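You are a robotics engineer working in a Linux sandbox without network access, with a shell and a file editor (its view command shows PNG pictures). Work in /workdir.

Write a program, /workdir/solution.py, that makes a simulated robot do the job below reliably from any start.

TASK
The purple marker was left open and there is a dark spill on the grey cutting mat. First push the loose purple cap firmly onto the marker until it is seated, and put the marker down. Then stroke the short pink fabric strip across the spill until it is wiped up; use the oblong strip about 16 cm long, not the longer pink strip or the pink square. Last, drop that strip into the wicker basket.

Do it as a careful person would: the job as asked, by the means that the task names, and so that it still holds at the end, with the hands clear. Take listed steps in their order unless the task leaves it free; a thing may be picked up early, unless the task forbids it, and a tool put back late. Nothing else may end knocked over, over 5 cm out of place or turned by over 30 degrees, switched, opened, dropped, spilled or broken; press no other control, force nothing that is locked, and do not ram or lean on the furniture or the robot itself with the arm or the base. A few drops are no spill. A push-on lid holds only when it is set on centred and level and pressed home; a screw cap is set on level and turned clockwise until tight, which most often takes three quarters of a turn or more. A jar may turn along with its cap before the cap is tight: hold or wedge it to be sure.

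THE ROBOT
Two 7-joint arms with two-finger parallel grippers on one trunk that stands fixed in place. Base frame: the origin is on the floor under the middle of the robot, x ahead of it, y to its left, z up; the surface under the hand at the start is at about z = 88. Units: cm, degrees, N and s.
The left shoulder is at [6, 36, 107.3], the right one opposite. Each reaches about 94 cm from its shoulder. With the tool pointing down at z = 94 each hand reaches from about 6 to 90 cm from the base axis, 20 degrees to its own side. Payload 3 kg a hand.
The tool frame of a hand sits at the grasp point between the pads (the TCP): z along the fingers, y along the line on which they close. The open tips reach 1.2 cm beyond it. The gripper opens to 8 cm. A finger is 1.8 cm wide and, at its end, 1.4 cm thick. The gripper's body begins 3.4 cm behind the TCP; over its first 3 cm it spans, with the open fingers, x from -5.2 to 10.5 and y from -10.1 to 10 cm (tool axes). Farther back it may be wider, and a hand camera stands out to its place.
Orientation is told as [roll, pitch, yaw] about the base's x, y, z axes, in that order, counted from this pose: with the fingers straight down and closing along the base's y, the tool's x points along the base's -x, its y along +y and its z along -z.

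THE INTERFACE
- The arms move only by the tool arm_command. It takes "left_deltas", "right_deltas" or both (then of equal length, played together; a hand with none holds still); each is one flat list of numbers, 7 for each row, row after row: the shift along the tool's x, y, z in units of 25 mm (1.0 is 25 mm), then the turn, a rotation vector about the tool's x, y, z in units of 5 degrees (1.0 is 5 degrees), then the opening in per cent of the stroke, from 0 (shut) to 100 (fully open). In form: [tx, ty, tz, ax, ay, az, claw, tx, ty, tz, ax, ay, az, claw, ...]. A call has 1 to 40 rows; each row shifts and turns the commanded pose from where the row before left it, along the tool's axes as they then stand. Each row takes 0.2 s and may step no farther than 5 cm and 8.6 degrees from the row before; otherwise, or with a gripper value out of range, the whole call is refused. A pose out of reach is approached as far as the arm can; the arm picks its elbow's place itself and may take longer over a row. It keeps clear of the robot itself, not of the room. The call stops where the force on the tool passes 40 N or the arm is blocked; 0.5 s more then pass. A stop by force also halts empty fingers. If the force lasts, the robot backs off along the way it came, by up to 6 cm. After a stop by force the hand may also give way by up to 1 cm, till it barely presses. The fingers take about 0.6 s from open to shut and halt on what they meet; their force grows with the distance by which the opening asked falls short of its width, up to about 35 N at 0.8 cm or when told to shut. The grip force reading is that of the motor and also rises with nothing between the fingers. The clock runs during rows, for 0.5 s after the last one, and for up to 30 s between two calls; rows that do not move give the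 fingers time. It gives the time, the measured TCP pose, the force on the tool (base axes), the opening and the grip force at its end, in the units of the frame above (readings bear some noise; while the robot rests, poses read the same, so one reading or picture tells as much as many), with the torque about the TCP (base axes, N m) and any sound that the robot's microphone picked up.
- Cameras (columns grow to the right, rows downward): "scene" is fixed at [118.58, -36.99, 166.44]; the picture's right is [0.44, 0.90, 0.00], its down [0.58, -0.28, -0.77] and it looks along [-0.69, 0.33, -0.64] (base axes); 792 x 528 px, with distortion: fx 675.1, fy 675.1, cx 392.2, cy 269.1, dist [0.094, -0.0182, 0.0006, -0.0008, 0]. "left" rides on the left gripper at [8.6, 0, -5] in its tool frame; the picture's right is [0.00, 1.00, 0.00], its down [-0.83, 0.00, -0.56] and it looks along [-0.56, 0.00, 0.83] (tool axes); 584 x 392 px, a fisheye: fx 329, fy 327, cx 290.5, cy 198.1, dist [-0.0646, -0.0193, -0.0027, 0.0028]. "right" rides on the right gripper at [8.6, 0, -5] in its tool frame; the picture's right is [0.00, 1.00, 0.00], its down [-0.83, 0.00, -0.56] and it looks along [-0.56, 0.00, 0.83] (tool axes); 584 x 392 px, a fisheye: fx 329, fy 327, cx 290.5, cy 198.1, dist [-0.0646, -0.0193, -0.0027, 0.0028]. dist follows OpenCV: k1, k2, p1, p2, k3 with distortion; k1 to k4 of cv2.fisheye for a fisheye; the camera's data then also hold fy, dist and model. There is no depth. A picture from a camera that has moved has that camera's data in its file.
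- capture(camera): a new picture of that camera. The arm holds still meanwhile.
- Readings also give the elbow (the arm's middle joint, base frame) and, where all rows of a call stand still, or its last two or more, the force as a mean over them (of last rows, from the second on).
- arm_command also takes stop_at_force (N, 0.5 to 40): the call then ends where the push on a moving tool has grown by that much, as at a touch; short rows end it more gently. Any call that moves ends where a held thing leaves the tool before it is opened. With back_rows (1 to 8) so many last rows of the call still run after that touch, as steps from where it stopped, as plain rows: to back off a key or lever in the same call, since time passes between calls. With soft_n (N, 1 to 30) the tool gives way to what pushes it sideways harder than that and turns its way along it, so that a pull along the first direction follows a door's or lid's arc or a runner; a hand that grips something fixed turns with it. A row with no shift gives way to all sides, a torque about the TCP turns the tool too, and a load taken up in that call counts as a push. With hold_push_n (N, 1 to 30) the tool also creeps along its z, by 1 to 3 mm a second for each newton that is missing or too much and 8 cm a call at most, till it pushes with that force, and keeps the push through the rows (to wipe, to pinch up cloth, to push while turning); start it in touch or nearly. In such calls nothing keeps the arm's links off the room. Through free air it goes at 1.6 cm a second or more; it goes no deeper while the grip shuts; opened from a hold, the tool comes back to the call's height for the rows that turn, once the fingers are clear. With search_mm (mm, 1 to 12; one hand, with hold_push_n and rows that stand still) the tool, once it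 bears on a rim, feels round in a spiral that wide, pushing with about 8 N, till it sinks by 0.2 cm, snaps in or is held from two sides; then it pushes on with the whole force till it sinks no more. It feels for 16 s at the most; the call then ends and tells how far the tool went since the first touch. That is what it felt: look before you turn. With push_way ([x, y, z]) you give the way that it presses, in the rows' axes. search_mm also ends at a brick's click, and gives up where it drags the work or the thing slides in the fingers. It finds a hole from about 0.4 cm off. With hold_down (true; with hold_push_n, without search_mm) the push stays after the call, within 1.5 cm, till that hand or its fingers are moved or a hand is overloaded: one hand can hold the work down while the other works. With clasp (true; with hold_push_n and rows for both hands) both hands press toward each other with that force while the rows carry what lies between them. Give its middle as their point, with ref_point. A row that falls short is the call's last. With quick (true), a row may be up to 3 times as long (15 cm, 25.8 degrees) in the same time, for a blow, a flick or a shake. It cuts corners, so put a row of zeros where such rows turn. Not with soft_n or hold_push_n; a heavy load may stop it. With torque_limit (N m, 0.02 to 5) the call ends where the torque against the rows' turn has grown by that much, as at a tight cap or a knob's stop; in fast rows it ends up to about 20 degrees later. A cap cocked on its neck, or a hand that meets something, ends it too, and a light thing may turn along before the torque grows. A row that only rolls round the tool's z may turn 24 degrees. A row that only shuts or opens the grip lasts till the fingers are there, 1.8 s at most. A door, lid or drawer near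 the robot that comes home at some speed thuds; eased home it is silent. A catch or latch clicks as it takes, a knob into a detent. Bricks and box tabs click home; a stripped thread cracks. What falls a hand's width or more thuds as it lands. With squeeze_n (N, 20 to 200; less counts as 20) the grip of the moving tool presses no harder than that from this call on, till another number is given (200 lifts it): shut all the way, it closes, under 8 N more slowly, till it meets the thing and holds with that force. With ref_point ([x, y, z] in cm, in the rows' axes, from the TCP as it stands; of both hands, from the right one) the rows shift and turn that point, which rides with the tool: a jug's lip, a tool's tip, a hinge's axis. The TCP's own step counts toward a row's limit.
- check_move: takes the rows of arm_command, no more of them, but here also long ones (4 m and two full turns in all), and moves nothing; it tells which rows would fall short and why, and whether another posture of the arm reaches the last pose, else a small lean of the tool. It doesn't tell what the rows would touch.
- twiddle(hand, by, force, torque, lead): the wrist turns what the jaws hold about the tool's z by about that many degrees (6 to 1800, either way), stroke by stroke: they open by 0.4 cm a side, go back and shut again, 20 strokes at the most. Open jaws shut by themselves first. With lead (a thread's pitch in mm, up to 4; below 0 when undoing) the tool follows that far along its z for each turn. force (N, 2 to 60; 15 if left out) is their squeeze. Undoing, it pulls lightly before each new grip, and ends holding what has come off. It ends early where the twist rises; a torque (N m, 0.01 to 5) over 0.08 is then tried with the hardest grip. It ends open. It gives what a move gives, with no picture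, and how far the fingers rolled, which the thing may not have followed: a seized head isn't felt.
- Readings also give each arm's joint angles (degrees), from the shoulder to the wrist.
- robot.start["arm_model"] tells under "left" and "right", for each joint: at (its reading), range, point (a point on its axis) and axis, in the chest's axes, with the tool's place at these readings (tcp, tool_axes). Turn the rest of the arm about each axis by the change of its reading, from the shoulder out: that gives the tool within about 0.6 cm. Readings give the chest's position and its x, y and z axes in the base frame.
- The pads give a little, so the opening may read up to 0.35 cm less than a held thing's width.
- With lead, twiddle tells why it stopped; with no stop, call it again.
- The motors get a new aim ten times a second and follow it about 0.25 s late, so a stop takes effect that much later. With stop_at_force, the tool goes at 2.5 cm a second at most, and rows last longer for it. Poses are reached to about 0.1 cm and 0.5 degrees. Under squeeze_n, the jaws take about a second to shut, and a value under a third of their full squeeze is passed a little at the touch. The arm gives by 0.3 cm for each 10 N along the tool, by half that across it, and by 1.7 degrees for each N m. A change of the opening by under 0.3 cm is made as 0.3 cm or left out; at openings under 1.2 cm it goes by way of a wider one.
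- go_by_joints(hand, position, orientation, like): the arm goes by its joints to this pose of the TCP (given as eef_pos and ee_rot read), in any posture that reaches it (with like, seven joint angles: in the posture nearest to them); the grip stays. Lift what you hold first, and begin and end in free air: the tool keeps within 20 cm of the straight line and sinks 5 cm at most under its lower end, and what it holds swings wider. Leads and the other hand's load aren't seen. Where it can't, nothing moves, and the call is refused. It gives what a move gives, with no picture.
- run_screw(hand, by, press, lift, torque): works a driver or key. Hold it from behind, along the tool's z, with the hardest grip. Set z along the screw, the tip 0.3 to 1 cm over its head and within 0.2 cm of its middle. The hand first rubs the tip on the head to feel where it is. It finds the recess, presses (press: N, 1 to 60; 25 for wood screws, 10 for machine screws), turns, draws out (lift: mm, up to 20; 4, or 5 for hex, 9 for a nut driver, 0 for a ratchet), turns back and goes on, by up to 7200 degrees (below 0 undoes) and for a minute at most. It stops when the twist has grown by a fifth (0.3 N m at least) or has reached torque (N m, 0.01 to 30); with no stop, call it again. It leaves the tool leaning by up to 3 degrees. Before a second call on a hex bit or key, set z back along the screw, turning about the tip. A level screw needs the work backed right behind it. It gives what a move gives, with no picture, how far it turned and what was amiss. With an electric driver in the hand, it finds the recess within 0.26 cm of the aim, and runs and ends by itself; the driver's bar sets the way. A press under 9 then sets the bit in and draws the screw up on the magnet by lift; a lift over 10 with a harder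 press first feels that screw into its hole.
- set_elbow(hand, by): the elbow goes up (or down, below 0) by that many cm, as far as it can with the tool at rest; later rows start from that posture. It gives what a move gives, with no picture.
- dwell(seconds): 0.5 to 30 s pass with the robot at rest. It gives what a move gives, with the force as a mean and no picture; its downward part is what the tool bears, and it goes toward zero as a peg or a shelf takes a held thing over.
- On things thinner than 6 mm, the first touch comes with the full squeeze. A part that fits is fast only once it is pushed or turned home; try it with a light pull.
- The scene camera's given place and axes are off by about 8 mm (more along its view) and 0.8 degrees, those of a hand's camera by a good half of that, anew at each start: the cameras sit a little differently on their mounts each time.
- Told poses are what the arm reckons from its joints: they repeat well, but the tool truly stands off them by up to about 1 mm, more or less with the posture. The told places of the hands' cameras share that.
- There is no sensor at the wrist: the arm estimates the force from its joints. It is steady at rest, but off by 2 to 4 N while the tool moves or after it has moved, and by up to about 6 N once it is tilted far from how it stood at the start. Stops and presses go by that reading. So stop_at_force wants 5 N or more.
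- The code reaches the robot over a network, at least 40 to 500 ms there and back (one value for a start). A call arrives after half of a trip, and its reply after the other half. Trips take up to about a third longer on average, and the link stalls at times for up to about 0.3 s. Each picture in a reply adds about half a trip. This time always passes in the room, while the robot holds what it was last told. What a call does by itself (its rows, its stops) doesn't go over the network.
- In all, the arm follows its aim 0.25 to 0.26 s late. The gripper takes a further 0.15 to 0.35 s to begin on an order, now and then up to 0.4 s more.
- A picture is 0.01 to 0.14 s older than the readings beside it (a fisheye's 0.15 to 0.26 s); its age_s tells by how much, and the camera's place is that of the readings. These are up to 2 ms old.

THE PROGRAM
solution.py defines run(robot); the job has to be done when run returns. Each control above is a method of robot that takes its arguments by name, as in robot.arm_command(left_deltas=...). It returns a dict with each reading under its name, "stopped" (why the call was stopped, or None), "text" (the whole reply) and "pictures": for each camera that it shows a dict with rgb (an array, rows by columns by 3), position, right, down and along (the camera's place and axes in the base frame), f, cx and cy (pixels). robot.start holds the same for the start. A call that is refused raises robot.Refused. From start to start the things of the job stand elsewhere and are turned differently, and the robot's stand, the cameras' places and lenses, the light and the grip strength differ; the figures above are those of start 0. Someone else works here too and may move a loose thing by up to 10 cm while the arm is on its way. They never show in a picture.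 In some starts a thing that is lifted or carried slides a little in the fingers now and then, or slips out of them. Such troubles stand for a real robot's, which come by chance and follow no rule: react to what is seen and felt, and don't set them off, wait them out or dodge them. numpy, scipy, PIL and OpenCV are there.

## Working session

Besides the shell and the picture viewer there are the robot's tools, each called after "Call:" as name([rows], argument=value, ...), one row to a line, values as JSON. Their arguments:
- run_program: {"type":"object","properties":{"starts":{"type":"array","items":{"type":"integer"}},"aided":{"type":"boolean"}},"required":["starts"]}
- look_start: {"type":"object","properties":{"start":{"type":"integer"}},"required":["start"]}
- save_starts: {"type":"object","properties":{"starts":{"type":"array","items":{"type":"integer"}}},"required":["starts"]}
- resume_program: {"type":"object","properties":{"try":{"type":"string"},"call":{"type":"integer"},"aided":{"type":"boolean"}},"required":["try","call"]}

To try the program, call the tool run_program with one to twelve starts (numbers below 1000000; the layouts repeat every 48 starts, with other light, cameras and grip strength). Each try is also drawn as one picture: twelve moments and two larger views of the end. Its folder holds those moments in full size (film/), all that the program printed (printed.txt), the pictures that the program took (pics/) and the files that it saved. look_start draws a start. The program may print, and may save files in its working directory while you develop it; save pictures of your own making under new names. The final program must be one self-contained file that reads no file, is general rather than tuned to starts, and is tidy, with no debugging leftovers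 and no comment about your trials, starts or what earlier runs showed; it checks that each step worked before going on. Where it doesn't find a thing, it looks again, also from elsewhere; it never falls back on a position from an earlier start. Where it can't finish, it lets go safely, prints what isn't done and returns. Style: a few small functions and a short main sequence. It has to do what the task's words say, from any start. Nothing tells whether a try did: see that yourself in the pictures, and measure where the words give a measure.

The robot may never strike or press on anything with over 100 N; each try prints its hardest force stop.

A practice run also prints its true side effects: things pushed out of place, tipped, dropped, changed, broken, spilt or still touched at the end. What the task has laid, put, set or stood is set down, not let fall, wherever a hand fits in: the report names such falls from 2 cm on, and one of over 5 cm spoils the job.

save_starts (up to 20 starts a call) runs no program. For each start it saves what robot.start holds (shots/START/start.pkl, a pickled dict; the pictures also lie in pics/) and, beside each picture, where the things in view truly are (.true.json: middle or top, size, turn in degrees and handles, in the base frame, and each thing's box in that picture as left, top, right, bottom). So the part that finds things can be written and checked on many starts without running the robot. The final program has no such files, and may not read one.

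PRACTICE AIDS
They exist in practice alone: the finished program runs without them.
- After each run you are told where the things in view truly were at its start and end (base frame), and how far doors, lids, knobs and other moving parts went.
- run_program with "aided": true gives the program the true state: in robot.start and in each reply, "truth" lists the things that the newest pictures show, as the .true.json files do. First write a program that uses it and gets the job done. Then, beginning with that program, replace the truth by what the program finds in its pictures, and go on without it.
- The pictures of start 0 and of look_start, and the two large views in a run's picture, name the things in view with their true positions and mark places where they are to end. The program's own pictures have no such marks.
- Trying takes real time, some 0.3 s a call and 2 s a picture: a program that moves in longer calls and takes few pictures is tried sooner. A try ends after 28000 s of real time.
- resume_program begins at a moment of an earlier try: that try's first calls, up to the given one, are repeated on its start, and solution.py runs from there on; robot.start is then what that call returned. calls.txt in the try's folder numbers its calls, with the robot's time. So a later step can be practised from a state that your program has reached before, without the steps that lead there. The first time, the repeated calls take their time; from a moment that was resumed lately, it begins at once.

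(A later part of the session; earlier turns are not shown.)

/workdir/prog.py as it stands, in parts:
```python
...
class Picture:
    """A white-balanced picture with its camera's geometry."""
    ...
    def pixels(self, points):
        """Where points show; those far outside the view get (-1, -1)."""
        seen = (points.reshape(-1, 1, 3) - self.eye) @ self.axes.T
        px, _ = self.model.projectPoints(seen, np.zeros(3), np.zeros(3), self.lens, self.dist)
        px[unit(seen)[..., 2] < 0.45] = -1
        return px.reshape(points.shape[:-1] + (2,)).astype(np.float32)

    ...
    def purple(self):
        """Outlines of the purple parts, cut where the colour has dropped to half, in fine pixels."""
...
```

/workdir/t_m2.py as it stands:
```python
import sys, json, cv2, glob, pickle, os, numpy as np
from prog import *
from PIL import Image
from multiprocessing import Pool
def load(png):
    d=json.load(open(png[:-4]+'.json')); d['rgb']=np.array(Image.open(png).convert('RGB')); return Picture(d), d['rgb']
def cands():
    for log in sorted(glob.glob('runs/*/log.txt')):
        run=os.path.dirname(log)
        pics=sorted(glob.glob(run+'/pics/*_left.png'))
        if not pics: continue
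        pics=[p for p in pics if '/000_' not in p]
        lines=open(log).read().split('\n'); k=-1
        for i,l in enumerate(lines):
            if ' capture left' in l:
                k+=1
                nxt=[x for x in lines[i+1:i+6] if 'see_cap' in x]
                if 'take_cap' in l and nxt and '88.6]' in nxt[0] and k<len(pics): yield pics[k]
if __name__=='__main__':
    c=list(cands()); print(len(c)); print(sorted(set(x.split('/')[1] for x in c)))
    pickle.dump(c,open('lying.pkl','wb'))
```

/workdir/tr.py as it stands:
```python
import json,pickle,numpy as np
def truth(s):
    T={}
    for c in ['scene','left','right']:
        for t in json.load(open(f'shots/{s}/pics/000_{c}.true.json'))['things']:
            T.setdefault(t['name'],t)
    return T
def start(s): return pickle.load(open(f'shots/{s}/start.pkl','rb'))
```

```bash
cd /workdir && ls shots | tr '\n' ' '; cat > t_sp.py <<'EOF'
from t_m2 import *
import re
def cands():
    for log in sorted(glob.glob('runs/02[2-9]*/log.txt')+glob.glob('runs/03*/log.txt')):
        run=os.path.dirname(log); L=open(log).read().split('\n')
        for side in ('left','right'):
            pics=[p for p in sorted(glob.glob(run+'/pics/*_%s.png'%side)) if '/000_' not in p]
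            idx=[i for i,l in enumerate(L) if ' capture '+side in l]
            if len(idx)>len(pics): continue
            pics=pics[len(pics)-len(idx):]
            for i,p in zip(idx,pics):
                if L[i].endswith('>pick'):
                    prev=[l for l in L[:i] if '-> see_cap (' in l or '-> see_marker (' in l][-1]
                    c,w=[np.array(eval(x)) for x in re.findall(r'\[.*?\]',prev)]
                    sh=[np.array(eval(x)) for x in re.findall(r'camera_shift (\[.*?\])','\n'.join(L))][side=='right']
                    yield p,c+np.outer((-1,1) if side=='left' else (-4.3,1.2),w),sh
def one(a):
    f,pts,sh=a; d=json.load(open(f[:-4]+'.json')); rgb=np.array(Image.open(f).convert('RGB')); out=[]
    T = np.array([[0,1,0],[-0.83,0,-0.56],[-0.56,0,0.83]]); A=np.array([d['right'],d['down'],d['along']]).T@T
    for g in (1,0.7,0.5):
        d['rgb']=(rgb*g).astype(np.uint8); p=Picture(d,A@sh); parts=p.purple()
        out.append([int(max([cv2.pointPolygonTest(c,px.tolist(),True) for c in parts],default=-99)) for px in p.pixels(pts)])
        if g==1: v=[int(p.value[min(391,int(y)),int(x)]) for x,y in p.pixels(pts)]
    return f[5:].replace('/pics',''),v,out
if __name__=='__main__':
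    for r in Pool(4).map(one,list(cands())): print(*r)
EOF
python3 t_sp.py 2>&1 | tr -d ','; cat t_see.py | head -40
```

```text
0 1 10 11 12 13 14 15 16 17 18 19 2 20 21 22 23 24 25 26 27 28 29 3 30 31 32 33 34 35 4 5 6 7 8 9 022_start18/013_left.png [119 107] [[16 15] [16 15] [16 15]]
022_start18/028_right.png [145 78] [[23 8] [23 8] [23 8]]
022_start19/013_left.png [98 83] [[17 16] [17 16] [17 16]]
022_start19/051_left.png [93 99] [[18 21] [18 21] [18 21]]
022_start19/028_right.png [163 97] [[23 14] [23 14] [23 14]]
022_start24/013_left.png [101 90] [[19 17] [19 17] [19 17]]
022_start24/028_right.png [150 85] [[26 12] [26 12] [26 12]]
022_start26/013_left.png [107 105] [[17 15] [17 15] [17 15]]
022_start26/029_right.png [167 113] [[27 14] [27 14] [27 14]]
022_start30/013_left.png [107 97] [[16 14] [16 14] [16 14]]
022_start30/029_right.png [142 85] [[23 12] [23 12] [23 12]]
022_start30/061_right.png [119 74] [[26 15] [26 14] [26 14]]
022_start31/013_left.png [100 93] [[17 16] [17 16] [17 16]]
022_start31/029_right.png [131 77] [[23 12] [23 12] [23 12]]
022_start33/013_left.png [106 92] [[16 15] [16 15] [16 15]]
022_start33/028_right.png [159 101] [[24 13] [24 13] [24 13]]
022_start34/013_left.png [96 96] [[17 16] [17 16] [17 16]]
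022_start34/028_right.png [155 96] [[22 10] [22 10] [22 10]]
023_start13/013_left.png [102 96] [[14 13] [14 13] [14 13]]
023_start18/013_left.png [122 108] [[18 16] [18 16] [18 16]]
023_start20/013_left.png [97 83] [[17 16] [17 16] [17 16]]
023_start24/013_left.png [103 93] [[19 17] [19 17] [19 17]]
023_start26/013_left.png [108 105] [[17 15] [17 15] [17 15]]
023_start31/013_left.png [95 92] [[17 15] [17 15] [17 15]]
024_start13/013_left.png [100 96] [[16 15] [16 15] [16 15]]
024_start13/059_left.png [73 113] [[15 18] [15 18] [15 18]]
024_start13/074_right.png [162 106] [[19 11] [19 11] [19 11]]
024_start20/013_left.png [97 88] [[18 16] [18 16] [18 16]]
024_start24/013_left.png [97 87] [[19 17] [19 17] [19 17]]
024_start24/061_left.png [65 95] [[17 20] [17 20] [17 20]]
024_start24/076_right.png [168 116] [[-223 -198] [-223 -198] [-223 -198]]
024_start24/092_right.png [107 80] [[23 13] [23 13] [23 13]]
024_start26/013_left.png [110 103] [[16 15] [16 15] [16 15]]
024_start26/065_left.png [139 126] [[15 18] [15 18] [15 18]]
024_start26/081_right.png [170 120] [[27 14] [27 14] [27 14]]
024_start31/013_left.png [96 95] [[17 17] [17 17] [17 17]]
024_start31/066_left.png [95 108] [[16 20] [16 20] [16 20]]
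024_start31/081_right.png [143 104] [[-152 -122] [-151 -122] [-151 -123]]
024_start31/094_right.png [140 90] [[23 12] [23 12] [23 12]]
025_start19/096_left.png [82 88] [[17 21] [17 21] [18 9]]
026_start10/064_right.png [107 95] [[21 12] [21 12] [22 12]]
027_start19/076_left.png [81 94] [[19 20] [19 20] [19 20]]
027_start19/091_right.png [174 105] [[24 12] [24 12] [24 12]]
import sys,time
from p1_see import *
from tr import *
from pads import pose
np.set_printoptions(precision=1,suppress=True,linewidth=200)
def pics(s):
    d=start(s); P={'scene':Picture(d['pictures']['scene'])}
    for h in ('left','right'):
        t,R=pose(d,h); sh=camera_shift(Picture(d['pictures'][h]),t,R,8.0); P[h]=Picture(d['pictures'][h],R@sh)
    return P
def captruth(T):
    m=T['purple fabric marker']
    return np.array(m['centre'])+turn(Z,m['yaw']+90)@[-4.4,10,1.3]
if __name__=='__main__':
  for s in range(36):
    T=truth(s); P=pics(s); out=[]
    m=T['purple fabric marker']; mc=np.array(m['centre'])
    for c,p in P.items():
        t0=time.time()
        o=c[0]+':'
        r=see_marker(p); o+=' M'+('   -   ' if r is None else '%4.1f%3.0f'%(apart(r.centre,mc),wrapped(heading(r.way)-m['yaw']-90)))
        r=see_cap(p); o+=' C'+('  -  ' if r is None else '%4.1f%s'%(apart(r.centre,captruth(T)),'s' if r.way[2]<-.5 else 'l'))
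        r=see_strip(p); o+=' S'+('  - ' if r is None else '%4.1f'%apart(r.centre,T['short pink fabric strip']['centre']))
        r=see_spill(p); o+=' P'+('  - ' if r is None else '%4.1f'%apart(r.centre,mc+turn(Z,m['yaw']+90)@[16.5,6.3,0]))
        b=T['wicker basket']; r=see_basket(p); o+=' B'+('   -   ' if r is None else '%4.1f%3.0f'%(apart(r.centre,b['centre']),wrapped(heading(r.way)-b['yaw'],180)))+' %.2f'%0
        out.append(o)
    print('%2d'%s,' | '.join(out))
  print(time.time()-t0)
```

Call:
save_starts(starts=[96,97,98,99,100,101,102,103,104,105,106,107,108,109,110,111,112,113,114,115])

```text
shots/96: start.pkl, pics/000_scene.true.json, pics/000_right.true.json, pics/000_left.true.json
shots/97: start.pkl, pics/000_scene.true.json, pics/000_right.true.json, pics/000_left.true.json
shots/98: start.pkl, pics/000_scene.true.json, pics/000_right.true.json, pics/000_left.true.json
shots/99: start.pkl, pics/000_scene.true.json, pics/000_right.true.json, pics/000_left.true.json
shots/100: start.pkl, pics/000_scene.true.json, pics/000_right.true.json, pics/000_left.true.json
shots/101: start.pkl, pics/000_scene.true.json, pics/000_right.true.json, pics/000_left.true.json
shots/102: start.pkl, pics/000_scene.true.json, pics/000_right.true.json, pics/000_left.true.json
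shots/103: start.pkl, pics/000_scene.true.json, pics/000_right.true.json, pics/000_left.true.json
shots/104: start.pkl, pics/000_scene.true.json, pics/000_right.true.json, pics/000_left.true.json
shots/105: start.pkl, pics/000_scene.true.json, pics/000_right.true.json, pics/000_left.true.json
shots/106: start.pkl, pics/000_scene.true.json, pics/000_right.true.json, pics/000_left.true.json
shots/107: start.pkl, pics/000_scene.true.json, pics/000_right.true.json, pics/000_left.true.json
shots/108: start.pkl, pics/000_scene.true.json, pics/000_right.true.json, pics/000_left.true.json
shots/109: start.pkl, pics/000_scene.true.json, pics/000_right.true.json, pics/000_left.true.json
shots/110: start.pkl, pics/000_scene.true.json, pics/000_right.true.json, pics/000_left.true.json
shots/111: start.pkl, pics/000_scene.true.json, pics/000_right.true.json, pics/000_left.true.json
shots/112: start.pkl, pics/000_scene.true.json, pics/000_right.true.json, pics/000_left.true.json
shots/113: start.pkl, pics/000_scene.true.json, pics/000_right.true.json, pics/000_left.true.json
shots/114: start.pkl, pics/000_scene.true.json, pics/000_right.true.json, pics/000_left.true.json
shots/115: start.pkl, pics/000_scene.true.json, pics/000_right.true.json, pics/000_left.true.json
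```

```bash
cd /workdir && ls && cat t_see.py && cat build.sh && ls shots | tr '\n' ' '
```

```text
build.sh
cam0.py
dbg.py
e1.py
e2.py
e3.py
e4.py
e5.py
lg.sh
lib0.py
lying.pkl
lying2.pkl
mm.py
mont.py
p1_old.py
p1_see.py
p2_act.py
p2_old.py
pads.py
pics
prog.py
runs
shots
sm.sh
solution.py
start0
summ.py
t_cap.py
t_cap2.py
t_cap3.py
t_held.py
t_m.py
t_m2.py
t_m3.py
t_m4.py
t_m5.py
t_pink.py
t_rem.py
t_see.py
t_sp.py
t_spill.py
t_spill2.py
tr.py
v
x1.py
x2.py
x3.py
x4.py
x5.py
import sys,time
from p1_see import *
from tr import *
from pads import pose
np.set_printoptions(precision=1,suppress=True,linewidth=200)
def pics(s):
    d=start(s); P={'scene':Picture(d['pictures']['scene'])}
    for h in ('left','right'):
        t,R=pose(d,h); sh=camera_shift(Picture(d['pictures'][h]),t,R,8.0); P[h]=Picture(d['pictures'][h],R@sh)
    return P
def captruth(T):
    m=T['purple fabric marker']
    return np.array(m['centre'])+turn(Z,m['yaw']+90)@[-4.4,10,1.3]
if __name__=='__main__':
  for s in range(36):
    T=truth(s); P=pics(s); out=[]
    m=T['purple fabric marker']; mc=np.array(m['centre'])
    for c,p in P.items():
        t0=time.time()
        o=c[0]+':'
        r=see_marker(p); o+=' M'+('   -   ' if r is None else '%4.1f%3.0f'%(apart(r.centre,mc),wrapped(heading(r.way)-m['yaw']-90)))
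        r=see_cap(p); o+=' C'+('  -  ' if r is None else '%4.1f%s'%(apart(r.centre,captruth(T)),'s' if r.way[2]<-.5 else 'l'))
        r=see_strip(p); o+=' S'+('  - ' if r is None else '%4.1f'%apart(r.centre,T['short pink fabric strip']['centre']))
        r=see_spill(p); o+=' P'+('  - ' if r is None else '%4.1f'%apart(r.centre,mc+turn(Z,m['yaw']+90)@[16.5,6.3,0]))
        b=T['wicker basket']; r=see_basket(p); o+=' B'+('   -   ' if r is None else '%4.1f%3.0f'%(apart(r.centre,b['centre']),wrapped(heading(r.way)-b['yaw'],180)))+' %.2f'%0
        out.append(o)
    print('%2d'%s,' | '.join(out))
  print(time.time()-t0)
#!/bin/sh
cd /workdir
if [ "$1" = final ]; then cat p1_see.py p2_act.py > solution.py; else cat p1_see.py p2_act.py dbg.py > solution.py; fi
cat p1_see.py p2_act.py > prog.py
python3 -c "import solution" && echo built
0 1 10 100 101 102 103 104 105 106 107 108 109 11 110 111 112 113 114 115 12 13 14 15 16 17 18 19 2 20 21 22 23 24 25 26 27 28 29 3 30 31 32 33 34 35 4 5 6 7 8 9 96 97 98 99 
```

```bash
cd /workdir && cat p1_see.py
```

```text
"""Cap the purple marker, wipe up the spill with the short pink strip, drop the strip in the basket.

Lengths are in cm, angles in degrees, forces in N; places are in the base frame unless said otherwise.
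"""
from collections import namedtuple
from contextlib import suppress
from functools import partial
from itertools import product
from types import SimpleNamespace

import cv2
import numpy as np
from scipy.optimize import least_squares
from scipy.spatial.transform import Rotation

X, Y, Z = np.eye(3)
DOWN = np.diag([-1.0, 1.0, -1.0])

# The things. Round ones are lists of (place along the axis, radius).
TABLE = 88.0
MAT = TABLE + 0.3
RIM = TABLE + 11.0
BASKET_HALF = np.array([15.0, 11.0])
STRIP_SIZE = np.array([16.0, 6.3])
CAP = [(-1.8, 0.42), (-1.6, 0.6), (1.8, 0.6)]
CAP_HALF, CAP_RADIUS = 1.8, 0.6
BARREL_RADIUS, BARREL_MIDDLE, SEAT, NIB = 0.55, -1.6, 3.85, 6.4
CAPPED_LENGTH = 14.05

# The hand, in tool axes.
FINGERTIP = 1.2
GRIP_DEPTH = 0.8
PAD = np.array([0.2, 0.43, 0.27])
BODY = np.array([[x, side * y, z] for x, y in ((3.2, 10.1), (-3.2, 10.1), (-5.2, 2.5), (10.5, 3.0))
                 for side in (-1, 1) for z in (-3.4, -9.0)])

# Heights of the grasp point.
LOW, HIGH, CARRY, LOOKOUT = TABLE + 8.5, RIM + 4, RIM + 15, RIM + 22
MARKER_GRIP = TABLE + BARREL_RADIUS + GRIP_DEPTH
OVER_CLOTH = MAT + FINGERTIP + 0.7

# Where the right hand holds the marker out to the left one, and where that one waits.
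MEETING = np.array([52.0, 10.0, HIGH])
WAITING = np.array([42.0, 66.0, LOW])

# Cloth is pressed with the fingertips' edges.
CLOTH_LEAN = 13

STILL = [0.0] * 6

Rod = namedtuple("Rod", "centre way")
Patch = namedtuple("Patch", "centre way size area")


class Failed(Exception):
    """A step that did not work."""


# ---------------------------------------------------------------- geometry

def unit(v):
    return np.asarray(v, float) / np.linalg.norm(v, axis=-1, keepdims=True)


def turn(axis, degrees):
    return Rotation.from_rotvec(unit(axis) * np.radians(degrees)).as_matrix()


def heading(v):
    return np.degrees(np.arctan2(v[1], v[0]))


def level(degrees):
    return turn(Z, degrees)[:, 0]


def at_height(point, z):
    return np.array([point[0], point[1], z])


def apart(a, b):
    return np.hypot(a[0] - b[0], a[1] - b[1])


def wrapped(degrees, period=360):
    return (degrees + period / 2) % period - period / 2


def tool(yaw=0.0, lean=0.0):
    """Tool axes with the fingers down, turned by yaw and pointing ahead by lean."""
    return turn(Z, yaw) @ turn(Y, -lean) @ DOWN


def patch_of(points):
    """The smallest rectangle round points that lie in a level plane."""
    flat = points[:, :2].astype(np.float32)
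    centre, size, angle = cv2.minAreaRect(flat)
    way = level(angle if size[0] > size[1] else angle + 90)
    return Patch(at_height(centre, points[0, 2]), way, np.sort(size)[::-1], cv2.contourArea(flat))


def basket_distance(offsets, way):
    """Signed distance from the rim's outer edge, for level offsets from the basket's middle."""
    corner = 3.0
    q = np.abs(offsets[..., :2] @ turn(Z, heading(way))[:2, :2]) - BASKET_HALF + corner
    return np.linalg.norm(np.maximum(q, 0), axis=-1) + np.minimum(q.max(-1), 0) - corner


# ---------------------------------------------------------------- pictures

def disc(size):
    return cv2.getStructuringElement(cv2.MORPH_ELLIPSE, (size, size))


def opened(mask, size):
    return cv2.morphologyEx(mask.astype(np.uint8), cv2.MORPH_OPEN, disc(size))


def closed(mask, size):
    return cv2.morphologyEx(mask.astype(np.uint8), cv2.MORPH_CLOSE, disc(size))


def outlines(mask, least):
    found, _ = cv2.findContours(mask.astype(np.uint8), cv2.RETR_EXTERNAL, cv2.CHAIN_APPROX_NONE)
    return [c[:, 0].astype(np.float32) for c in found if cv2.contourArea(c) >= least]


class Picture:
    """A white-balanced picture with its camera's geometry."""

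    def __init__(self, data, shift=0.0):
        self.eye = np.array(data["position"], float) + shift
        self.axes = np.array([data["right"], data["down"], data["along"]], float)
        self.lens = np.array([[data["f"], 0, data["cx"]], [0, data["fy"], data["cy"]], [0, 0, 1.0]])
        self.dist = np.array(data["dist"], float)
        self.model = cv2.fisheye if data["model"] == "fisheye" else cv2
        rgb = cv2.GaussianBlur(data["rgb"].astype(np.float32), (0, 0), 0.6)
        greys = rgb[(rgb.min(2) > 0.75 * rgb.max(2)) & (rgb.max(2) > 50)]
        cast = np.median(greys / greys.mean(1, keepdims=True), axis=0)
        self.rgb = (rgb / cast).astype(np.float32)
        self.hue, self.sat, self.value = cv2.split(cv2.cvtColor(self.rgb, cv2.COLOR_RGB2HSV))

    def pixels(self, points):
        """Where points show; those far outside the view get (-1, -1)."""
        seen = (points.reshape(-1, 1, 3) - self.eye) @ self.axes.T
        px, _ = self.model.projectPoints(seen, np.zeros(3), np.zeros(3), self.lens, self.dist)
        px[unit(seen)[..., 2] < 0.45] = -1
        return px.reshape(points.shape[:-1] + (2,)).astype(np.float32)

    def rays(self, px):
        flat = self.model.undistortPoints(np.reshape(px, (-1, 1, 2)).astype(float), self.lens, self.dist)
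        return unit(np.c_[flat[:, 0], np.ones(len(flat))] @ self.axes)

    def on_plane(self, px, point, normal=Z):
        rays = self.rays(px)
        return self.eye + rays * ((point - self.eye) @ normal / (rays @ normal))[:, None]

    def coloured(self, hue, spread, least_sat):
        return (np.abs(wrapped(self.hue - hue)) < spread) & (self.sat > least_sat) & (self.value > 22)

    def pink(self):
        return opened(closed(self.coloured(332, 16, 0.38) & (self.value > 70), 5), 3)

    def purple(self):
        """Outlines of the purple parts, cut where the colour has dropped to half, in fine pixels."""
        fine = 3
        core = cv2.dilate(opened(self.coloured(268, 17, 0.25), 2), disc(3))
        chroma = (self.rgb[..., 2] - self.rgb[..., 1]) * (core & self.coloured(268, 26, 0))
        edge = chroma - np.maximum(0.45 * cv2.dilate(chroma, disc(5)), 5)
        mask = closed(cv2.resize(edge, None, fx=fine, fy=fine) > 0, 2 * fine + 1)
        return [(c + 0.5) / fine - 0.5 for c in outlines(mask, 6 * fine ** 2)]


def camera_shift(picture, place, axes, gap):
    """How far a hand camera truly sits from its told place, in tool axes, from its two black pads."""
    pads = np.array([place + axes @ ((PAD + Y * gap / 2) * [1, side, 1]) for side in (-1, 1)])
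    seen = []
    for u, v in picture.pixels(pads).astype(int):
        window = picture.value[v - 60:v + 60, u - 55:u + 55]
        dark = opened(window < 1.3 * np.percentile(window, 7) + 12, 11)
        _, _, stats, centres = cv2.connectedComponentsWithStats(dark)
        seen.append(centres[1 + stats[1:, cv2.CC_STAT_AREA].argmax()] + [u - 55, v - 60])
    fit = least_squares(lambda shift: np.cross(pads - picture.eye - shift, picture.rays(np.array(seen))).ravel(),
                        np.zeros(3))
    return axes.T @ fit.x


def fit_rod(picture, outline, shape, rod_of, start, stiffness=0.0):
    """Fit a round thing's silhouette to an outline; gives the rod and the misfit in cm.

    rod_of turns the free numbers into a Rod; stiffness draws them toward start.
    """
    rays = picture.rays(outline)
    sight = unit(rays.mean(0))
    across = unit(np.cross(picture.axes[1], sight))
    angles = np.linspace(0, 2 * np.pi, 36, endpoint=False)
    circle = np.c_[np.cos(angles), np.sin(angles)]
    sides = circle @ [across, np.cross(sight, across)]
    reach = (rays / (rays @ sight)[:, None]) @ sides.T
    inside = outline[reach.argmax(0), 1] < picture.rgb.shape[0] - 3
    distance = np.linalg.norm(rod_of(start).centre - picture.eye)

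    def misfit(numbers):
        centre, way = rod_of(numbers)
        first = unit(np.cross(way, sight + 0.01 * across))
        ring = circle @ [first, np.cross(way, first)]
        points = np.vstack([centre + along * way + radius * ring for along, radius in shape]) - picture.eye
        model = ((points / (points @ sight)[:, None]) @ sides.T).max(0)
        return np.r_[(model - reach.max(0))[inside] * distance, np.multiply(stiffness, numbers - start)]

    fit = least_squares(misfit, start, loss="soft_l1", f_scale=0.05, diff_step=None, x_scale="jac")
    return rod_of(fit.x), np.sqrt(np.mean(fit.fun[:inside.sum()] ** 2))


# ---------------------------------------------------------------- finding the things

def purple_parts(picture):
    """The marker (way: toward its nib) or None, the patch of its front part, and the other purple outlines."""
    parts = [(patch_of(picture.on_plane(c, Z * (TABLE + BARREL_RADIUS))), c) for c in picture.purple()]
    parts = [(p, c) for p, c in parts if 1.0 < p.size[0] < 10 and 0.35 < p.size[1] < 2.8 and p.centre[0] > 15]
    for (barrel, _), (front, _) in product(parts, parts):
        step = front.centre - barrel.centre
        in_line = np.linalg.norm(np.cross(step, barrel.way)) < 0.9
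        if barrel.size[0] > 6 and front.size[0] < 5.5 and in_line and 5.5 < np.linalg.norm(step) < 8.2:
            marker = Rod(barrel.centre - BARREL_MIDDLE * unit(step), unit(step))
            return marker, front, [c for p, c in parts if p is not barrel and p is not front]
    return None, None, [c for _, c in parts]


def see_marker(picture):
    return purple_parts(picture)[0]


def see_marker_length(picture):
    """The lying marker's whole length, with what sits on its nib, or None."""
    marker, front, _ = purple_parts(picture)
    return marker and NIB + (front.centre - marker.centre) @ marker.way + front.size[0] / 2


def shows_purple(picture, points):
    parts = picture.purple()
    return all(any(cv2.pointPolygonTest(c, px.tolist(), True) > -4 for c in parts) for px in picture.pixels(points))


def mouth_score(picture, outline, cap):
    """Above zero where the lying cap's way points to its mouth: a dark hole, and squarer than the other end."""
    along, across = ((picture.on_plane(outline, cap.centre) - cap.centre) @ turn(Z, heading(cap.way)))[:, :2].T

    def squareness(depth):
        return (depth + across).max() + (depth - across).max() - np.ptp(across[depth > -0.8])

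    steps = np.arange(-CAP_HALF, 1.0, 0.05)
    line = picture.pixels(cap.centre + np.outer(CAP_HALF + steps, cap.way)[None])
    light = cv2.remap(picture.value, line, None, cv2.INTER_LINEAR)[0] + 1
    light /= np.median(light[steps < -0.6])
    hole = min(0.58, light[steps > 0.35].min() - 0.08) - light[np.abs(steps + 0.1) < 0.33].min()
    return hole + 1.5 * (squareness(along - along.max()) - squareness(along.min() - along) - 0.055)


def see_cap(picture):
    """The loose cap, standing or lying (way: toward its mouth), or None."""
    fits = []
    for outline in purple_parts(picture)[2]:
        high, low = (patch_of(picture.on_plane(outline, Z * (TABLE + up))) for up in (CAP_HALF, CAP_RADIUS))
        standing, misfit = fit_rod(picture, outline, CAP, lambda n: Rod(at_height(n, high.centre[2]), -Z),
                                   high.centre[:2])
        fits.append((0.7 * misfit, standing))
        lying, misfit = fit_rod(picture, outline, CAP, lambda n: Rod(at_height(n, low.centre[2]), level(n[2])),
                                np.r_[low.centre[:2], heading(low.way)])
        near = Rod(lying.centre, lying.way * np.sign(lying.way @ (picture.eye - lying.centre)))
        fits.append((misfit, near if mouth_score(picture, outline, near) > 0 else Rod(near.centre, -near.way)))
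    misfit, cap = min(fits, key=lambda fit: fit[0], default=(np.inf, None))
    return cap if misfit < 0.25 else None


def see_held_cap(picture, place, axes, expected):
    """The cap between the fingers of the hand that took the picture, or None. Like expected, it is in tool axes."""
    def distance(outline):
        return np.linalg.norm((picture.on_plane(outline, place, axes[:, 2] - axes[:, 0]).mean(0) - place) @ axes)

    def rod_of(slid):
        centre = expected.centre + slid[0] * np.cross(Y, expected.way) + slid[1] * expected.way
        return Rod(place + axes @ centre, axes @ turn(Y, slid[2]) @ expected.way)

    outline = min(picture.purple(), key=distance, default=None)
    if outline is None or distance(outline) > 3:
        return None
    cap, misfit = fit_rod(picture, outline, CAP, rod_of, np.zeros(3), [0.5, 0.02, 0.025])
    return Rod((cap.centre - place) @ axes, cap.way @ axes) if misfit < 0.12 else None


def see_held_marker(picture, place, axes):
    """The marker in the other hand, whose pose is given, or None."""
    parts = [(picture.on_plane(c, place, axes[:, 1]) - place) @ axes for c in picture.purple()]
    parts = [p for p in parts if -8 < p[:, 0].mean() < 8 and abs(p[:, 2].mean() - GRIP_DEPTH) < 3.5]
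    if len(parts) < 2:
        return None
    points = np.vstack(parts)
    dx, dz, x, z = cv2.fitLine(points[:, ::2].astype(np.float32), cv2.DIST_L2, 0, 0.001, 0.001)[:, 0]
    way, through = np.array([dx, 0, dz]) * -np.sign(dx), np.array([x, 0, z])
    centre = through + way * (((points - through) @ way).max() - NIB)
    return Rod(place + axes @ centre, axes @ way)


def pink_patches(picture, height=MAT):
    patches = [patch_of(picture.on_plane(c, Z * height)) for c in outlines(picture.pink(), 60)]
    return [p for p in patches if p.area > 15]


def shows_pink(picture, point):
    u, v = picture.pixels(point).astype(int)
    return picture.pink()[v - 30:v + 30, u - 40:u + 40].mean() > 0.3


def see_strip(picture):
    """The pink patch that has the short strip's size, or None."""
    fitting = [p for p in pink_patches(picture)
               if np.all(np.abs(p.size - STRIP_SIZE) < [2.0, 1.2]) and p.area > 0.75 * p.size.prod()]
    return min(fitting, key=lambda p: np.abs(p.size - STRIP_SIZE).sum(), default=None)


def see_used_strip(picture, near):
    """The strip in any shape: the pink patch close to where it was let go, or None."""
    fitting = [p for p in pink_patches(picture) if apart(p.centre, near) < 12 and p.area < 1.2 * STRIP_SIZE.prod()]
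    return min(fitting, key=lambda p: apart(p.centre, near), default=None)


def see_strip_in(picture, basket):
    patches = pink_patches(picture, TABLE + 1.5)
    return next((p for p in patches if basket_distance(p.centre - basket.centre, basket.way) < -3), None)


def stains(picture):
    """Outlines, in the mat's plane, of dark reddish marks that have the greenish grey mat round them."""
    red, green, blue = cv2.split(cv2.GaussianBlur(picture.rgb, (0, 0), 1.0) + 4)
    ground = cv2.medianBlur(np.clip(green, 0, 255).astype(np.uint8), 201)
    pink = cv2.dilate(opened(picture.coloured(332, 25, 0.45) & (red > 0.9 * ground), 2), disc(9))
    mask = (red > 1.1 * green) & (blue > 0.93 * green) & (red > blue) & (red < 1.05 * ground) & (pink == 0)
    found = []
    for outline in outlines(closed(opened(mask, 3), 5), 8):
        filled = cv2.fillPoly(np.zeros(mask.shape, np.uint8), [outline.astype(np.int32)], 1)
        around = cv2.dilate(filled, disc(31)) > cv2.dilate(filled, disc(5))
        if np.mean(picture.sat[around] < 0.3) > 0.6 and np.percentile((green / red)[around], 85) > 1.01:
            found.append(picture.on_plane(outline, Z * MAT))
    return found


def see_spill(picture):
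    patches = [patch_of(s) for s in stains(picture)]
    fitting = [p for p in patches if 4 < p.area < 80 and p.size[0] < 2.5 * p.size[1] and 30 < p.centre[0] < 85]
    return max(fitting, key=lambda p: p.area, default=None)


def see_remains(picture, spill):
    """What is left of the spill, or None."""
    left = [s for s in stains(picture) if apart(s.mean(0), spill.centre) < spill.size[0] / 2 + 1.5]
    return patch_of(np.vstack(left)) if sum(patch_of(s).area for s in left) > 0.1 else None


def see_basket(picture):
    """The basket (centre: the middle of its rim), by matching its outline in a view from above, or None."""
    step = 0.4
    grid = np.stack(np.meshgrid(np.arange(0, 100, step), np.arange(-100, 60, step), RIM), -1)[:, :, 0]
    grain = cv2.blur(np.abs(picture.value - cv2.blur(picture.value, (5, 5))), (5, 5)) / (picture.value + 20)
    straw = closed(picture.coloured(33, 14, 0.36), 5) * np.clip(grain / 0.04, 0, 1)
    top = cv2.remap(straw.astype(np.float32), picture.pixels(grid), None, cv2.INTER_LINEAR)
    offsets = step * np.stack(np.meshgrid(*[np.arange(-52, 53)] * 2), -1)

    def match(angle):
        d = basket_distance(offsets, level(angle))
        inner, outer = (d > -1.6) & (d <= 0), (d > 0) & (d < 1.6)
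        score = cv2.filter2D(top, -1, inner / inner.sum() - outer / outer.sum(), borderType=cv2.BORDER_CONSTANT)
        best = np.unravel_index(score.argmax(), score.shape)
        return score[best], angle, best

    rough = max(map(match, range(0, 180, 6)))[1]
    score, angle, best = max(map(match, range(rough - 4, rough + 5)))
    return Rod(grid[best], level(angle)) if score > 0.3 else None
```

```bash
cd /workdir && wc p2_act.py && head -c 28000 p2_act.py
```

```text
  462  2273 19689 p2_act.py


# ---------------------------------------------------------------- the arms

class Arm:
    """One arm with its gripper and its camera. Both arms share the newest readings."""

    def __init__(self, robot, side, readings):
        self.robot, self.side, self.readings = robot, side, readings
        self.sign = 1 if side == "left" else -1
        self.shoulder = np.array([6.0, 36.0 * self.sign, 107.3])
        self.opening = min(self.gap, 8.0)
        self.snapped, self.origin = False, None
        self.shift = camera_shift(Picture(robot.start["pictures"][side]), self.place, self.axes, self.gap)

    @property
    def place(self):
        return np.array(self.readings[self.side + "_eef_pos"], float)

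    @property
    def axes(self):
        return Rotation.from_euler("xyz", self.readings[self.side + "_ee_rot"], degrees=True).as_matrix() @ DOWN

    @property
    def gap(self):
        return self.readings[self.side + "_finger_gap"]

    @property
    def holds(self):
        return self.opening == 0 and 0.07 < self.gap < 2

    def look(self):
        return Picture(self.robot.capture(camera=self.side)["pictures"][self.side], self.axes @ self.shift)

    def look_from_afar(self):
        return Picture(self.robot.capture(camera="scene")["pictures"]["scene"])

    def look_down_on(self, spot):
        self.travel(at_height((np.clip(spot[0], 28, 54), spot[1]), LOOKOUT), tool(0, -20))
        return self.look()

    def play(self, rows, **options):
        """Run rows at the present opening; tells whether they were stopped."""
        for first in range(0, len(rows), 40):
            flat = [float(v) for row in rows[first:first + 40] for v in (*row, self.opening / 0.08)]
            held = self.holds
            self.readings.update(self.robot.arm_command(**{self.side + "_deltas": flat}, **options))
            self.snapped |= "snap" in self.readings["text"]
            if held and not self.holds or "left the tool" in self.readings["text"]:
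                raise Failed("a held thing slipped out of the fingers")
            if self.readings["stopped"]:
                return True
        return False

    def move(self, *poses, step=4.0, **options):
        """Go in straight lines through poses, each (place, axes); with stop_at_force, a touch may end it."""
        place, axes, rows = self.place, self.axes, []
        for next_place, next_axes in poses:
            shift, swing = next_place - place, Rotation.from_matrix(axes.T @ next_axes).as_rotvec(degrees=True)
            count = int(np.ceil(max(np.linalg.norm(shift) / step, np.linalg.norm(swing) / 7.5) - 1e-6))
            for _ in range(count):
                rows.append([*shift @ axes / count / 2.5, *swing / count / 5])
                axes = axes @ Rotation.from_rotvec(swing / count, degrees=True).as_matrix()
            place = next_place
        stopped = self.play(rows, **options)
        if "stop_at_force" not in options and (stopped or np.linalg.norm(self.place - place) > 1.5):
            raise Failed(f"the {self.side} hand did not get where it should")

    def rest_yaw(self, place):
        """The tool's yaw at a place with the wrist in the middle of its range."""
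        return heading(place - self.shoulder) - 45 * self.sign

    def wrist_turn(self, place, axes):
        return wrapped(heading(-axes[:, 0]) - self.rest_yaw(place))

    def overreach(self, place, axes):
        """How much too far from the shoulder a pose is; below zero, how much too close."""
        wrist = place - 21.4 * axes[:, 2] - self.shoulder
        out = np.hypot(*wrist[:2])
        return out - np.clip(out, 27, 8.8 + np.sqrt(70.5 ** 2 - wrist[2] ** 2))

    def reachable(self, place, axes):
        """The pose, shifted toward or away from the shoulder as far as the arm needs."""
        return place - self.overreach(place, axes) * unit(at_height(place - self.shoulder, 0)), axes

    def travel(self, place, axes, clear=HIGH):
        """Go to a pose over the things on the table, turning the way the wrist allows."""
        ends = [(self.place, self.axes), (place, axes)]
        poses = [(at_height(p, max(p[2], clear)), a) for p, a in ends] if apart(place, self.place) > 5 else ends[:]
        yaws = [self.wrist_turn(*end) for end in ends]
        if abs(yaws[0] - yaws[1]) > 150:
            middle = at_height((self.place + place) / 2, max(poses[0][0][2], clear))
            poses.insert(1, (middle, tool(self.rest_yaw(middle) + np.mean(yaws))))
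        self.move(*[self.reachable(*pose) for pose in poses + ends[1:]])

    def rise(self, height):
        self.move(self.reachable(at_height(self.place, height), self.axes), step=3)

    def grip(self, opening):
        self.opening = opening
        self.play([STILL])

    def press(self, force, opening):
        self.opening = opening
        self.play([STILL] * 8, hold_push_n=force, hold_down=True)

    def park(self):
        self.travel(np.array([45.0, 50.0 * self.sign, LOOKOUT]), tool())


# ---------------------------------------------------------------- taking and putting down

def search(arm, see, guess):
    """Look for a thing from above: where it is expected, then round about."""
    for offset in ((0, 0), (-12, 0), (0, 20), (0, -20), (15, 0), (0, 40), (0, -40)):
        spot = guess[:2] + offset
        spot[1] = arm.sign * np.clip(arm.sign * spot[1], -20, 70)
        thing = see(arm.look_down_on(spot)) or see(arm.look_from_afar())
        if thing:
            return thing
    raise Failed("it is nowhere to be seen")


def find_basket(job):
    for _ in range(3):
        guess = job.basket.centre
        job.basket = search(job.right, see_basket, guess)
        if apart(job.basket.centre, guess) < 6:
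            return


def stand_by(job):
    """Take the left hand out of the right one's way, to wait low over the bare table."""
    job.left.travel(WAITING, tool(), clear=LOW)


def needed_shift(job, arm, place, axes):
    """The level shift that would bring a pose within reach and keep the hand's body off the basket."""
    crowding = max(0.0, 1.5 - basket_distance(place + BODY @ axes.T - job.basket.centre, job.basket.way).min())
    return crowding * unit(at_height(place - job.basket.centre, 0)) + arm.reachable(place, axes)[0] - place


def hindrance(job, arm, place, axes):
    """Zero for a pose that wrist, reach and basket all allow."""
    return np.linalg.norm(needed_shift(job, arm, place, axes)) + 100 * (abs(arm.wrist_turn(place, axes)) > 145)


def easiest(job, arm, poses):
    return min(poses, key=lambda pose: hindrance(job, arm, *pose))


def grasp_across(job, arm, place, yaw, lean=0.0):
    """The pose for a grasp. Where that yaw is hindered, the hand comes askew, opened wider."""
    def cost(twist):
        swing = abs(wrapped(yaw + twist - heading(-arm.axes[:, 0])))
        return 40 * hindrance(job, arm, place, tool(yaw + twist, lean)) + abs(twist) + 0.3 * swing

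    twist = min(range(-60, 61, 5), key=cost)
    arm.opening = 3.0 + abs(twist) / 15
    return place, tool(yaw + twist, lean)


def draw_clear(job, thing, shift):
    """Reach behind a thing with the tip of the leaning left hand and draw it broadside into the open."""
    if basket_distance(thing.centre - job.basket.centre, job.basket.way) < -2:
        raise Failed("it lies in the basket")
    arm, away = job.left, unit(shift - (shift @ thing.way) * thing.way)
    behind = at_height(thing.centre - 2 * away, TABLE + BARREL_RADIUS)
    tip = job.held_cap.centre + CAP_HALF * job.held_cap.way if arm.holds else FINGERTIP * Z
    leans = [(-away, 27)] if arm.holds else [(-away, 20), (away, -20)]
    choices = [tool(heading(way) + twist, lean) for twist in sorted(range(-45, 46, 5), key=abs) for way, lean in leans]
    place, axes = easiest(job, arm, [(behind - axes @ tip, axes) for axes in choices])
    job.right.park()
    arm.grip(0)
    arm.travel(place + 7 * away + 4 * Z, axes)
    arm.move((place + 4 * Z, axes), (place, axes), step=0.5, stop_at_force=8)
    arm.move((arm.place + 10 * away, axes), step=0.5)
    arm.rise(HIGH)


def approach(job, arm, see, thing, grasp_of):
    """Close in on a thing until a picture from just above it shows it where it was aimed at."""
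    height = HIGH
    for _ in range(8):
        aim, axes = grasp_of(thing)
        arm.travel(at_height(aim, height), axes)
        thing = see(arm.look()) or search(arm, see, thing.centre)
        place, axes = grasp_of(thing)
        if apart(place, aim) < 6 and hindrance(job, arm, place, axes) > 1:
            draw_clear(job, thing, needed_shift(job, arm, place, axes))
            raise Failed("it lay where the hand could not take it")
        if apart(place, aim) < 0.9 and height == LOW:
            return thing
        height = LOW if apart(place, aim) < 6 else HIGH
    raise Failed("it does not show twice in the same place")


def pick(arm, place, axes, rod, purple_span):
    """Feel down round the cap or the marker, see that it is between the fingers, shut them and lift it."""
    arm.travel(at_height(place, LOW), axes)
    arm.move((place, axes), step=2, stop_at_force=8)
    if arm.place[2] > place[2] + 0.7 or not shows_purple(arm.look(), rod.centre + np.outer(purple_span, rod.way)):
        arm.rise(HIGH)
        raise Failed("it is not between the fingers")
    arm.grip(0)
    if not 0.7 < arm.gap < 1.7:
        arm.grip(3.0)
    arm.origin = place, axes
    arm.rise(LOW)
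    if not arm.holds:
        raise Failed("the fingers did not close on it")


def set_down(arm, place, axes):
    """Lower what the hand holds until it touches, let go and rise."""
    arm.travel(place + 3 * Z, axes)
    arm.move((place, axes), stop_at_force=6)
    arm.grip(3.0)
    arm.rise(LOW + 2)


def give_back(job):
    """Put what the hands hold back where it was taken from, and take the hands out of the way."""
    stand_by(job)
    for arm in (job.right, job.left):
        if arm.holds:
            set_down(arm, *arm.origin)
        arm.park()


# ---------------------------------------------------------------- the marker

def take_cap(job):
    """Take a standing cap by its top, a lying one across, with its mouth toward the hand's camera."""
    arm = job.left

    def grasp_of(cap):
        if cap.way[2]:
            return grasp_across(job, arm, at_height(cap.centre, TABLE + 2 * CAP_HALF - 0.7), 0)
        place = at_height(cap.centre - 0.7 * cap.way, TABLE + 1.45)
        return grasp_across(job, arm, place, heading(-cap.way), -15)

    if job.right.holds:
        give_back(job)
    job.right.park()
    job.cap = approach(job, arm, see_cap, job.cap, grasp_of)
    place, axes = grasp_of(job.cap)
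    pick(arm, place, axes, job.cap, (-1.0, 1.0))
    way = Z if job.cap.way[2] else level(heading(axes[:, 0])) @ axes
    job.held_cap = Rod((job.cap.centre - place) @ axes * [1, 0, 1], way)


def take_marker(job):
    """Take the marker at its middle, with the nib pointing away from the hand's camera."""
    arm = job.right

    def grasp_of(marker):
        return grasp_across(job, arm, at_height(marker.centre, MARKER_GRIP), heading(marker.way))

    stand_by(job)
    find_basket(job)
    job.marker = approach(job, arm, see_marker, job.marker, grasp_of)
    pick(arm, *grasp_of(job.marker), job.marker, (-4.3, 1.2))


def facing(marker, across, cap, standoff):
    """The left hand's pose that holds the cap's mouth in line with the marker, so far ahead of its nib."""
    axes = np.column_stack([across, np.cross(across, marker.way), -marker.way])
    pitch = np.degrees(np.arctan2(cap.way[0], cap.way[2]))
    axes = turn(marker.way, -pitch / 4) @ axes @ turn(Y, -pitch)
    return marker.centre + marker.way * (NIB + standoff + CAP_HALF) - axes @ cap.centre, axes


def line_up(job):
    """Hold cap and marker out toward each other and see how they sit in the fingers."""
    left, right = job.left, job.right
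    if apart(right.place, MEETING) > 4:
        stand_by(job)
    right.travel(MEETING, tool(70, 25))
    expected, upright = Rod(right.place + GRIP_DEPTH * right.axes[:, 2], -right.axes[:, 0]), Rod(1.1 * Z, Z)
    left.move(facing(expected, right.axes[:, 1], upright, 12))
    left.move(facing(expected, right.axes[:, 1], upright, 4), step=2)
    picture = left.look()
    cap = see_held_cap(picture, left.place, left.axes, job.held_cap)
    marker = see_held_marker(picture, right.place, right.axes)
    if not (cap and marker) or apart(marker.centre, expected.centre) > 1.8 or marker.way @ expected.way < 0.95:
        give_back(job)
        raise Failed("cap and marker do not both sit well in the fingers")
    return cap, marker


def press_home(arm, way):
    """Feel for the seat, push ever harder until the cap snaps on, and ease off."""
    push = partial(arm.play, [STILL] * 6, push_way=way.tolist())
    push(hold_push_n=15, search_mm=3)
    for force in range(15, 31, 3):
        if not arm.snapped:
            push(hold_push_n=force)
    push(hold_push_n=5)


def push_cap_on(job):
    """Slip the cap over the nib in the air, press it home and take the left hand off it."""
    cap, marker = line_up(job)
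    left, ahead = job.left, partial(facing, marker, job.right.axes[:, 1], cap)
    left.snapped = False
    left.move(ahead(4), ahead(0.7), step=1.5)
    left.move(ahead(SEAT - NIB - 0.5), step=0.4, stop_at_force=5)
    if (left.place - ahead(-0.8)[0]) @ marker.way < 0:
        press_home(left, cap.way)
    job.capped = left.snapped
    if job.capped:
        left.grip(3.0)
        left.move((left.place - 5 * left.axes[:, 2], left.axes), step=2)
    left.move((left.place + 9 * marker.way, left.axes), step=2)
    if not job.capped:
        give_back(job)
        raise Failed("the cap did not snap on")


def put_marker_down(job):
    """Lay the marker where it was found, a little back to leave room for the cap, and look at the cap's seat."""
    yaw = heading(job.home.way)
    spots = [at_height(job.home.centre + turn(Z, yaw) @ [-2, aside, 0], MARKER_GRIP) for aside in range(15)]
    spot, axes = easiest(job, job.right, [(spot, tool(yaw)) for spot in spots])
    stand_by(job)
    set_down(job.right, spot, axes)
    job.marker = Rod(spot, job.home.way)
    length = see_marker_length(job.right.look()) or search(job.right, see_marker_length, spot)
    job.capped = abs(length - CAPPED_LENGTH) < 0.55
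    if not job.capped:
        raise Failed("the cap is not seated")


def close_marker(job):
    if not (job.capped or job.left.holds):
        take_cap(job)
    if not job.right.holds:
        take_marker(job)
    if not job.capped:
        push_cap_on(job)
    put_marker_down(job)


# ---------------------------------------------------------------- the strip

def take_strip(job, arm):
    """Press the edges of the open fingertips on the strip and pinch up a fold across its middle."""
    def grasp_of(strip):
        place, out = at_height(strip.centre, OVER_CLOTH), heading(strip.centre - arm.shoulder)
        yaw = out + wrapped(heading(strip.way) + 90 - out, 180) * (strip.size[0] > 1.6 * strip.size[1])
        choices = [tool(yaw + twist, CLOTH_LEAN + more) for twist in (0, 45, -45, 90, -90) for more in (0, 3, 6)]
        return arm.reachable(*easiest(job, arm, [(place, axes) for axes in choices]))

    def see(picture):
        return see_used_strip(picture, job.strip.centre) if job.used else see_strip(picture)

    (job.right if arm is job.left else job.left).park()
    arm.opening = 4.0
    job.strip = approach(job, arm, see, job.strip, grasp_of)
    arm.origin = grasp_of(job.strip)
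    arm.move(arm.origin, step=2, stop_at_force=8)
    if not shows_pink(arm.look(), job.strip.centre):
        arm.rise(LOW)
        raise Failed("the strip is no longer under the fingers")
    job.used = True
    arm.press(8, 4.0)
    arm.press(8, 0)
    if not arm.holds:
        arm.grip(4.0)
        arm.rise(LOW)
        raise Failed("the pinch caught no cloth")


def stroke(job, arm):
    """Stroke the held strip to and fro over the spill, then draw it aside to where the right hand reaches it."""
    middle, axes = at_height(job.remains.centre, OVER_CLOTH), tool(0, CLOTH_LEAN)
    arm.rise(OVER_CLOTH + 0.7)
    arm.move((middle + [6, 3, 0.7], axes), (middle + [6, 3, 0], axes), step=1.5)
    arm.press(6, 0)
    middle[2] = arm.place[2]
    ends = product((3, 4.5, 2, -2, -4.5, -3), (-4.5, 5.5))
    arm.move(*[(middle + [x, y, 0], axes) for y, x in ends], step=1.4, hold_push_n=6, hold_down=True)
    spots = [at_height(job.spill.centre, OVER_CLOTH + 0.2) + [8.5, -y, 0] for y in range(14)]
    spot = min(spots, key=lambda spot: job.right.overreach(spot, tool()))
    arm.move((at_height(arm.place, spot[2]), axes), (spot, axes), step=1.5)


def wipe_spill(job):
    """Wipe, leave the strip beside the spill's place and look at that place from two sides."""
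    arm = min(job.left, job.right, key=lambda arm: apart(job.strip.centre, arm.shoulder))
    take_strip(job, arm)
    try:
        stroke(job, arm)
    finally:
        job.strip = job.strip._replace(centre=at_height(arm.place, MAT))
        arm.grip(4.0)
        arm.rise(LOW + 2)
    for offset in ((0, 0), (-3, -5)):
        arm.travel(at_height(job.spill.centre[:2] + offset, LOW + 2), tool(), clear=LOW)
        remains = see_remains(arm.look(), job.spill)
        if remains:
            job.remains = remains
            raise Failed("some of the spill is left")


def drop_strip(job):
    """Hang the strip into the basket, let go and see that it lies there."""
    arm = job.right
    if not arm.holds:
        take_strip(job, arm)
    try:
        arm.rise(CARRY)
        find_basket(job)
        arm.move(*[(at_height(job.basket.centre, height), tool()) for height in (CARRY, RIM + 1)], step=3)
    finally:
        job.strip = job.strip._replace(centre=at_height(arm.place, MAT))
    arm.grip(6.0)
    arm.rise(CARRY)
    search(arm, lambda picture: see_strip_in(picture, job.basket), job.basket.centre)


# ---------------------------------------------------------------- the job

def survey(job):
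    """Find everything in the first pictures and one from over the marker; search for what they do not show."""
    start = job.left.robot.start["pictures"]
    views = [Picture(start[arm.side], arm.axes @ arm.shift) for arm in (job.left, job.right)]
    views.append(Picture(start["scene"]))

    def find(see, arm, views):
        return next(filter(None, map(see, views)), None) or search(arm, see, arm.place)

    job.basket = find(see_basket, job.right, views[1:])
    job.right.park()
    job.strip = find(see_strip, job.left, views)
    views.insert(0, job.left.look_down_on(find(see_marker, job.left, views).centre + 5 * Y))
    job.marker = job.home = find(see_marker, job.left, views)
    job.cap = find(see_cap, job.left, views)
    job.spill = job.remains = find(see_spill, job.left, views)


def run(robot):
    readings = dict(robot.start)
    job = SimpleNamespace(left=Arm(robot, "left", readings), right=Arm(robot, "right", readings),
                          capped=False, used=False)
    steps = [(survey, "find the things"), (close_marker, "cap the marker and put it down"),
             (wipe_spill, "wipe up the spill"), (drop_strip, "drop the strip into the basket")]
    for number, (step, name) in enumerate(steps):
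        for _ in range(10):
            try:
                step(job)
                break
            except (Failed, robot.Refused) as trouble:
                print(f"Trying to {name}: {trouble}.")
        else:
            print("Not done:", "; ".join(name for _, name in steps[number:]))
            if job.left.holds or job.right.holds:
                with suppress(Failed, robot.Refused):
                    give_back(job)
            return
    print("Done.")
```

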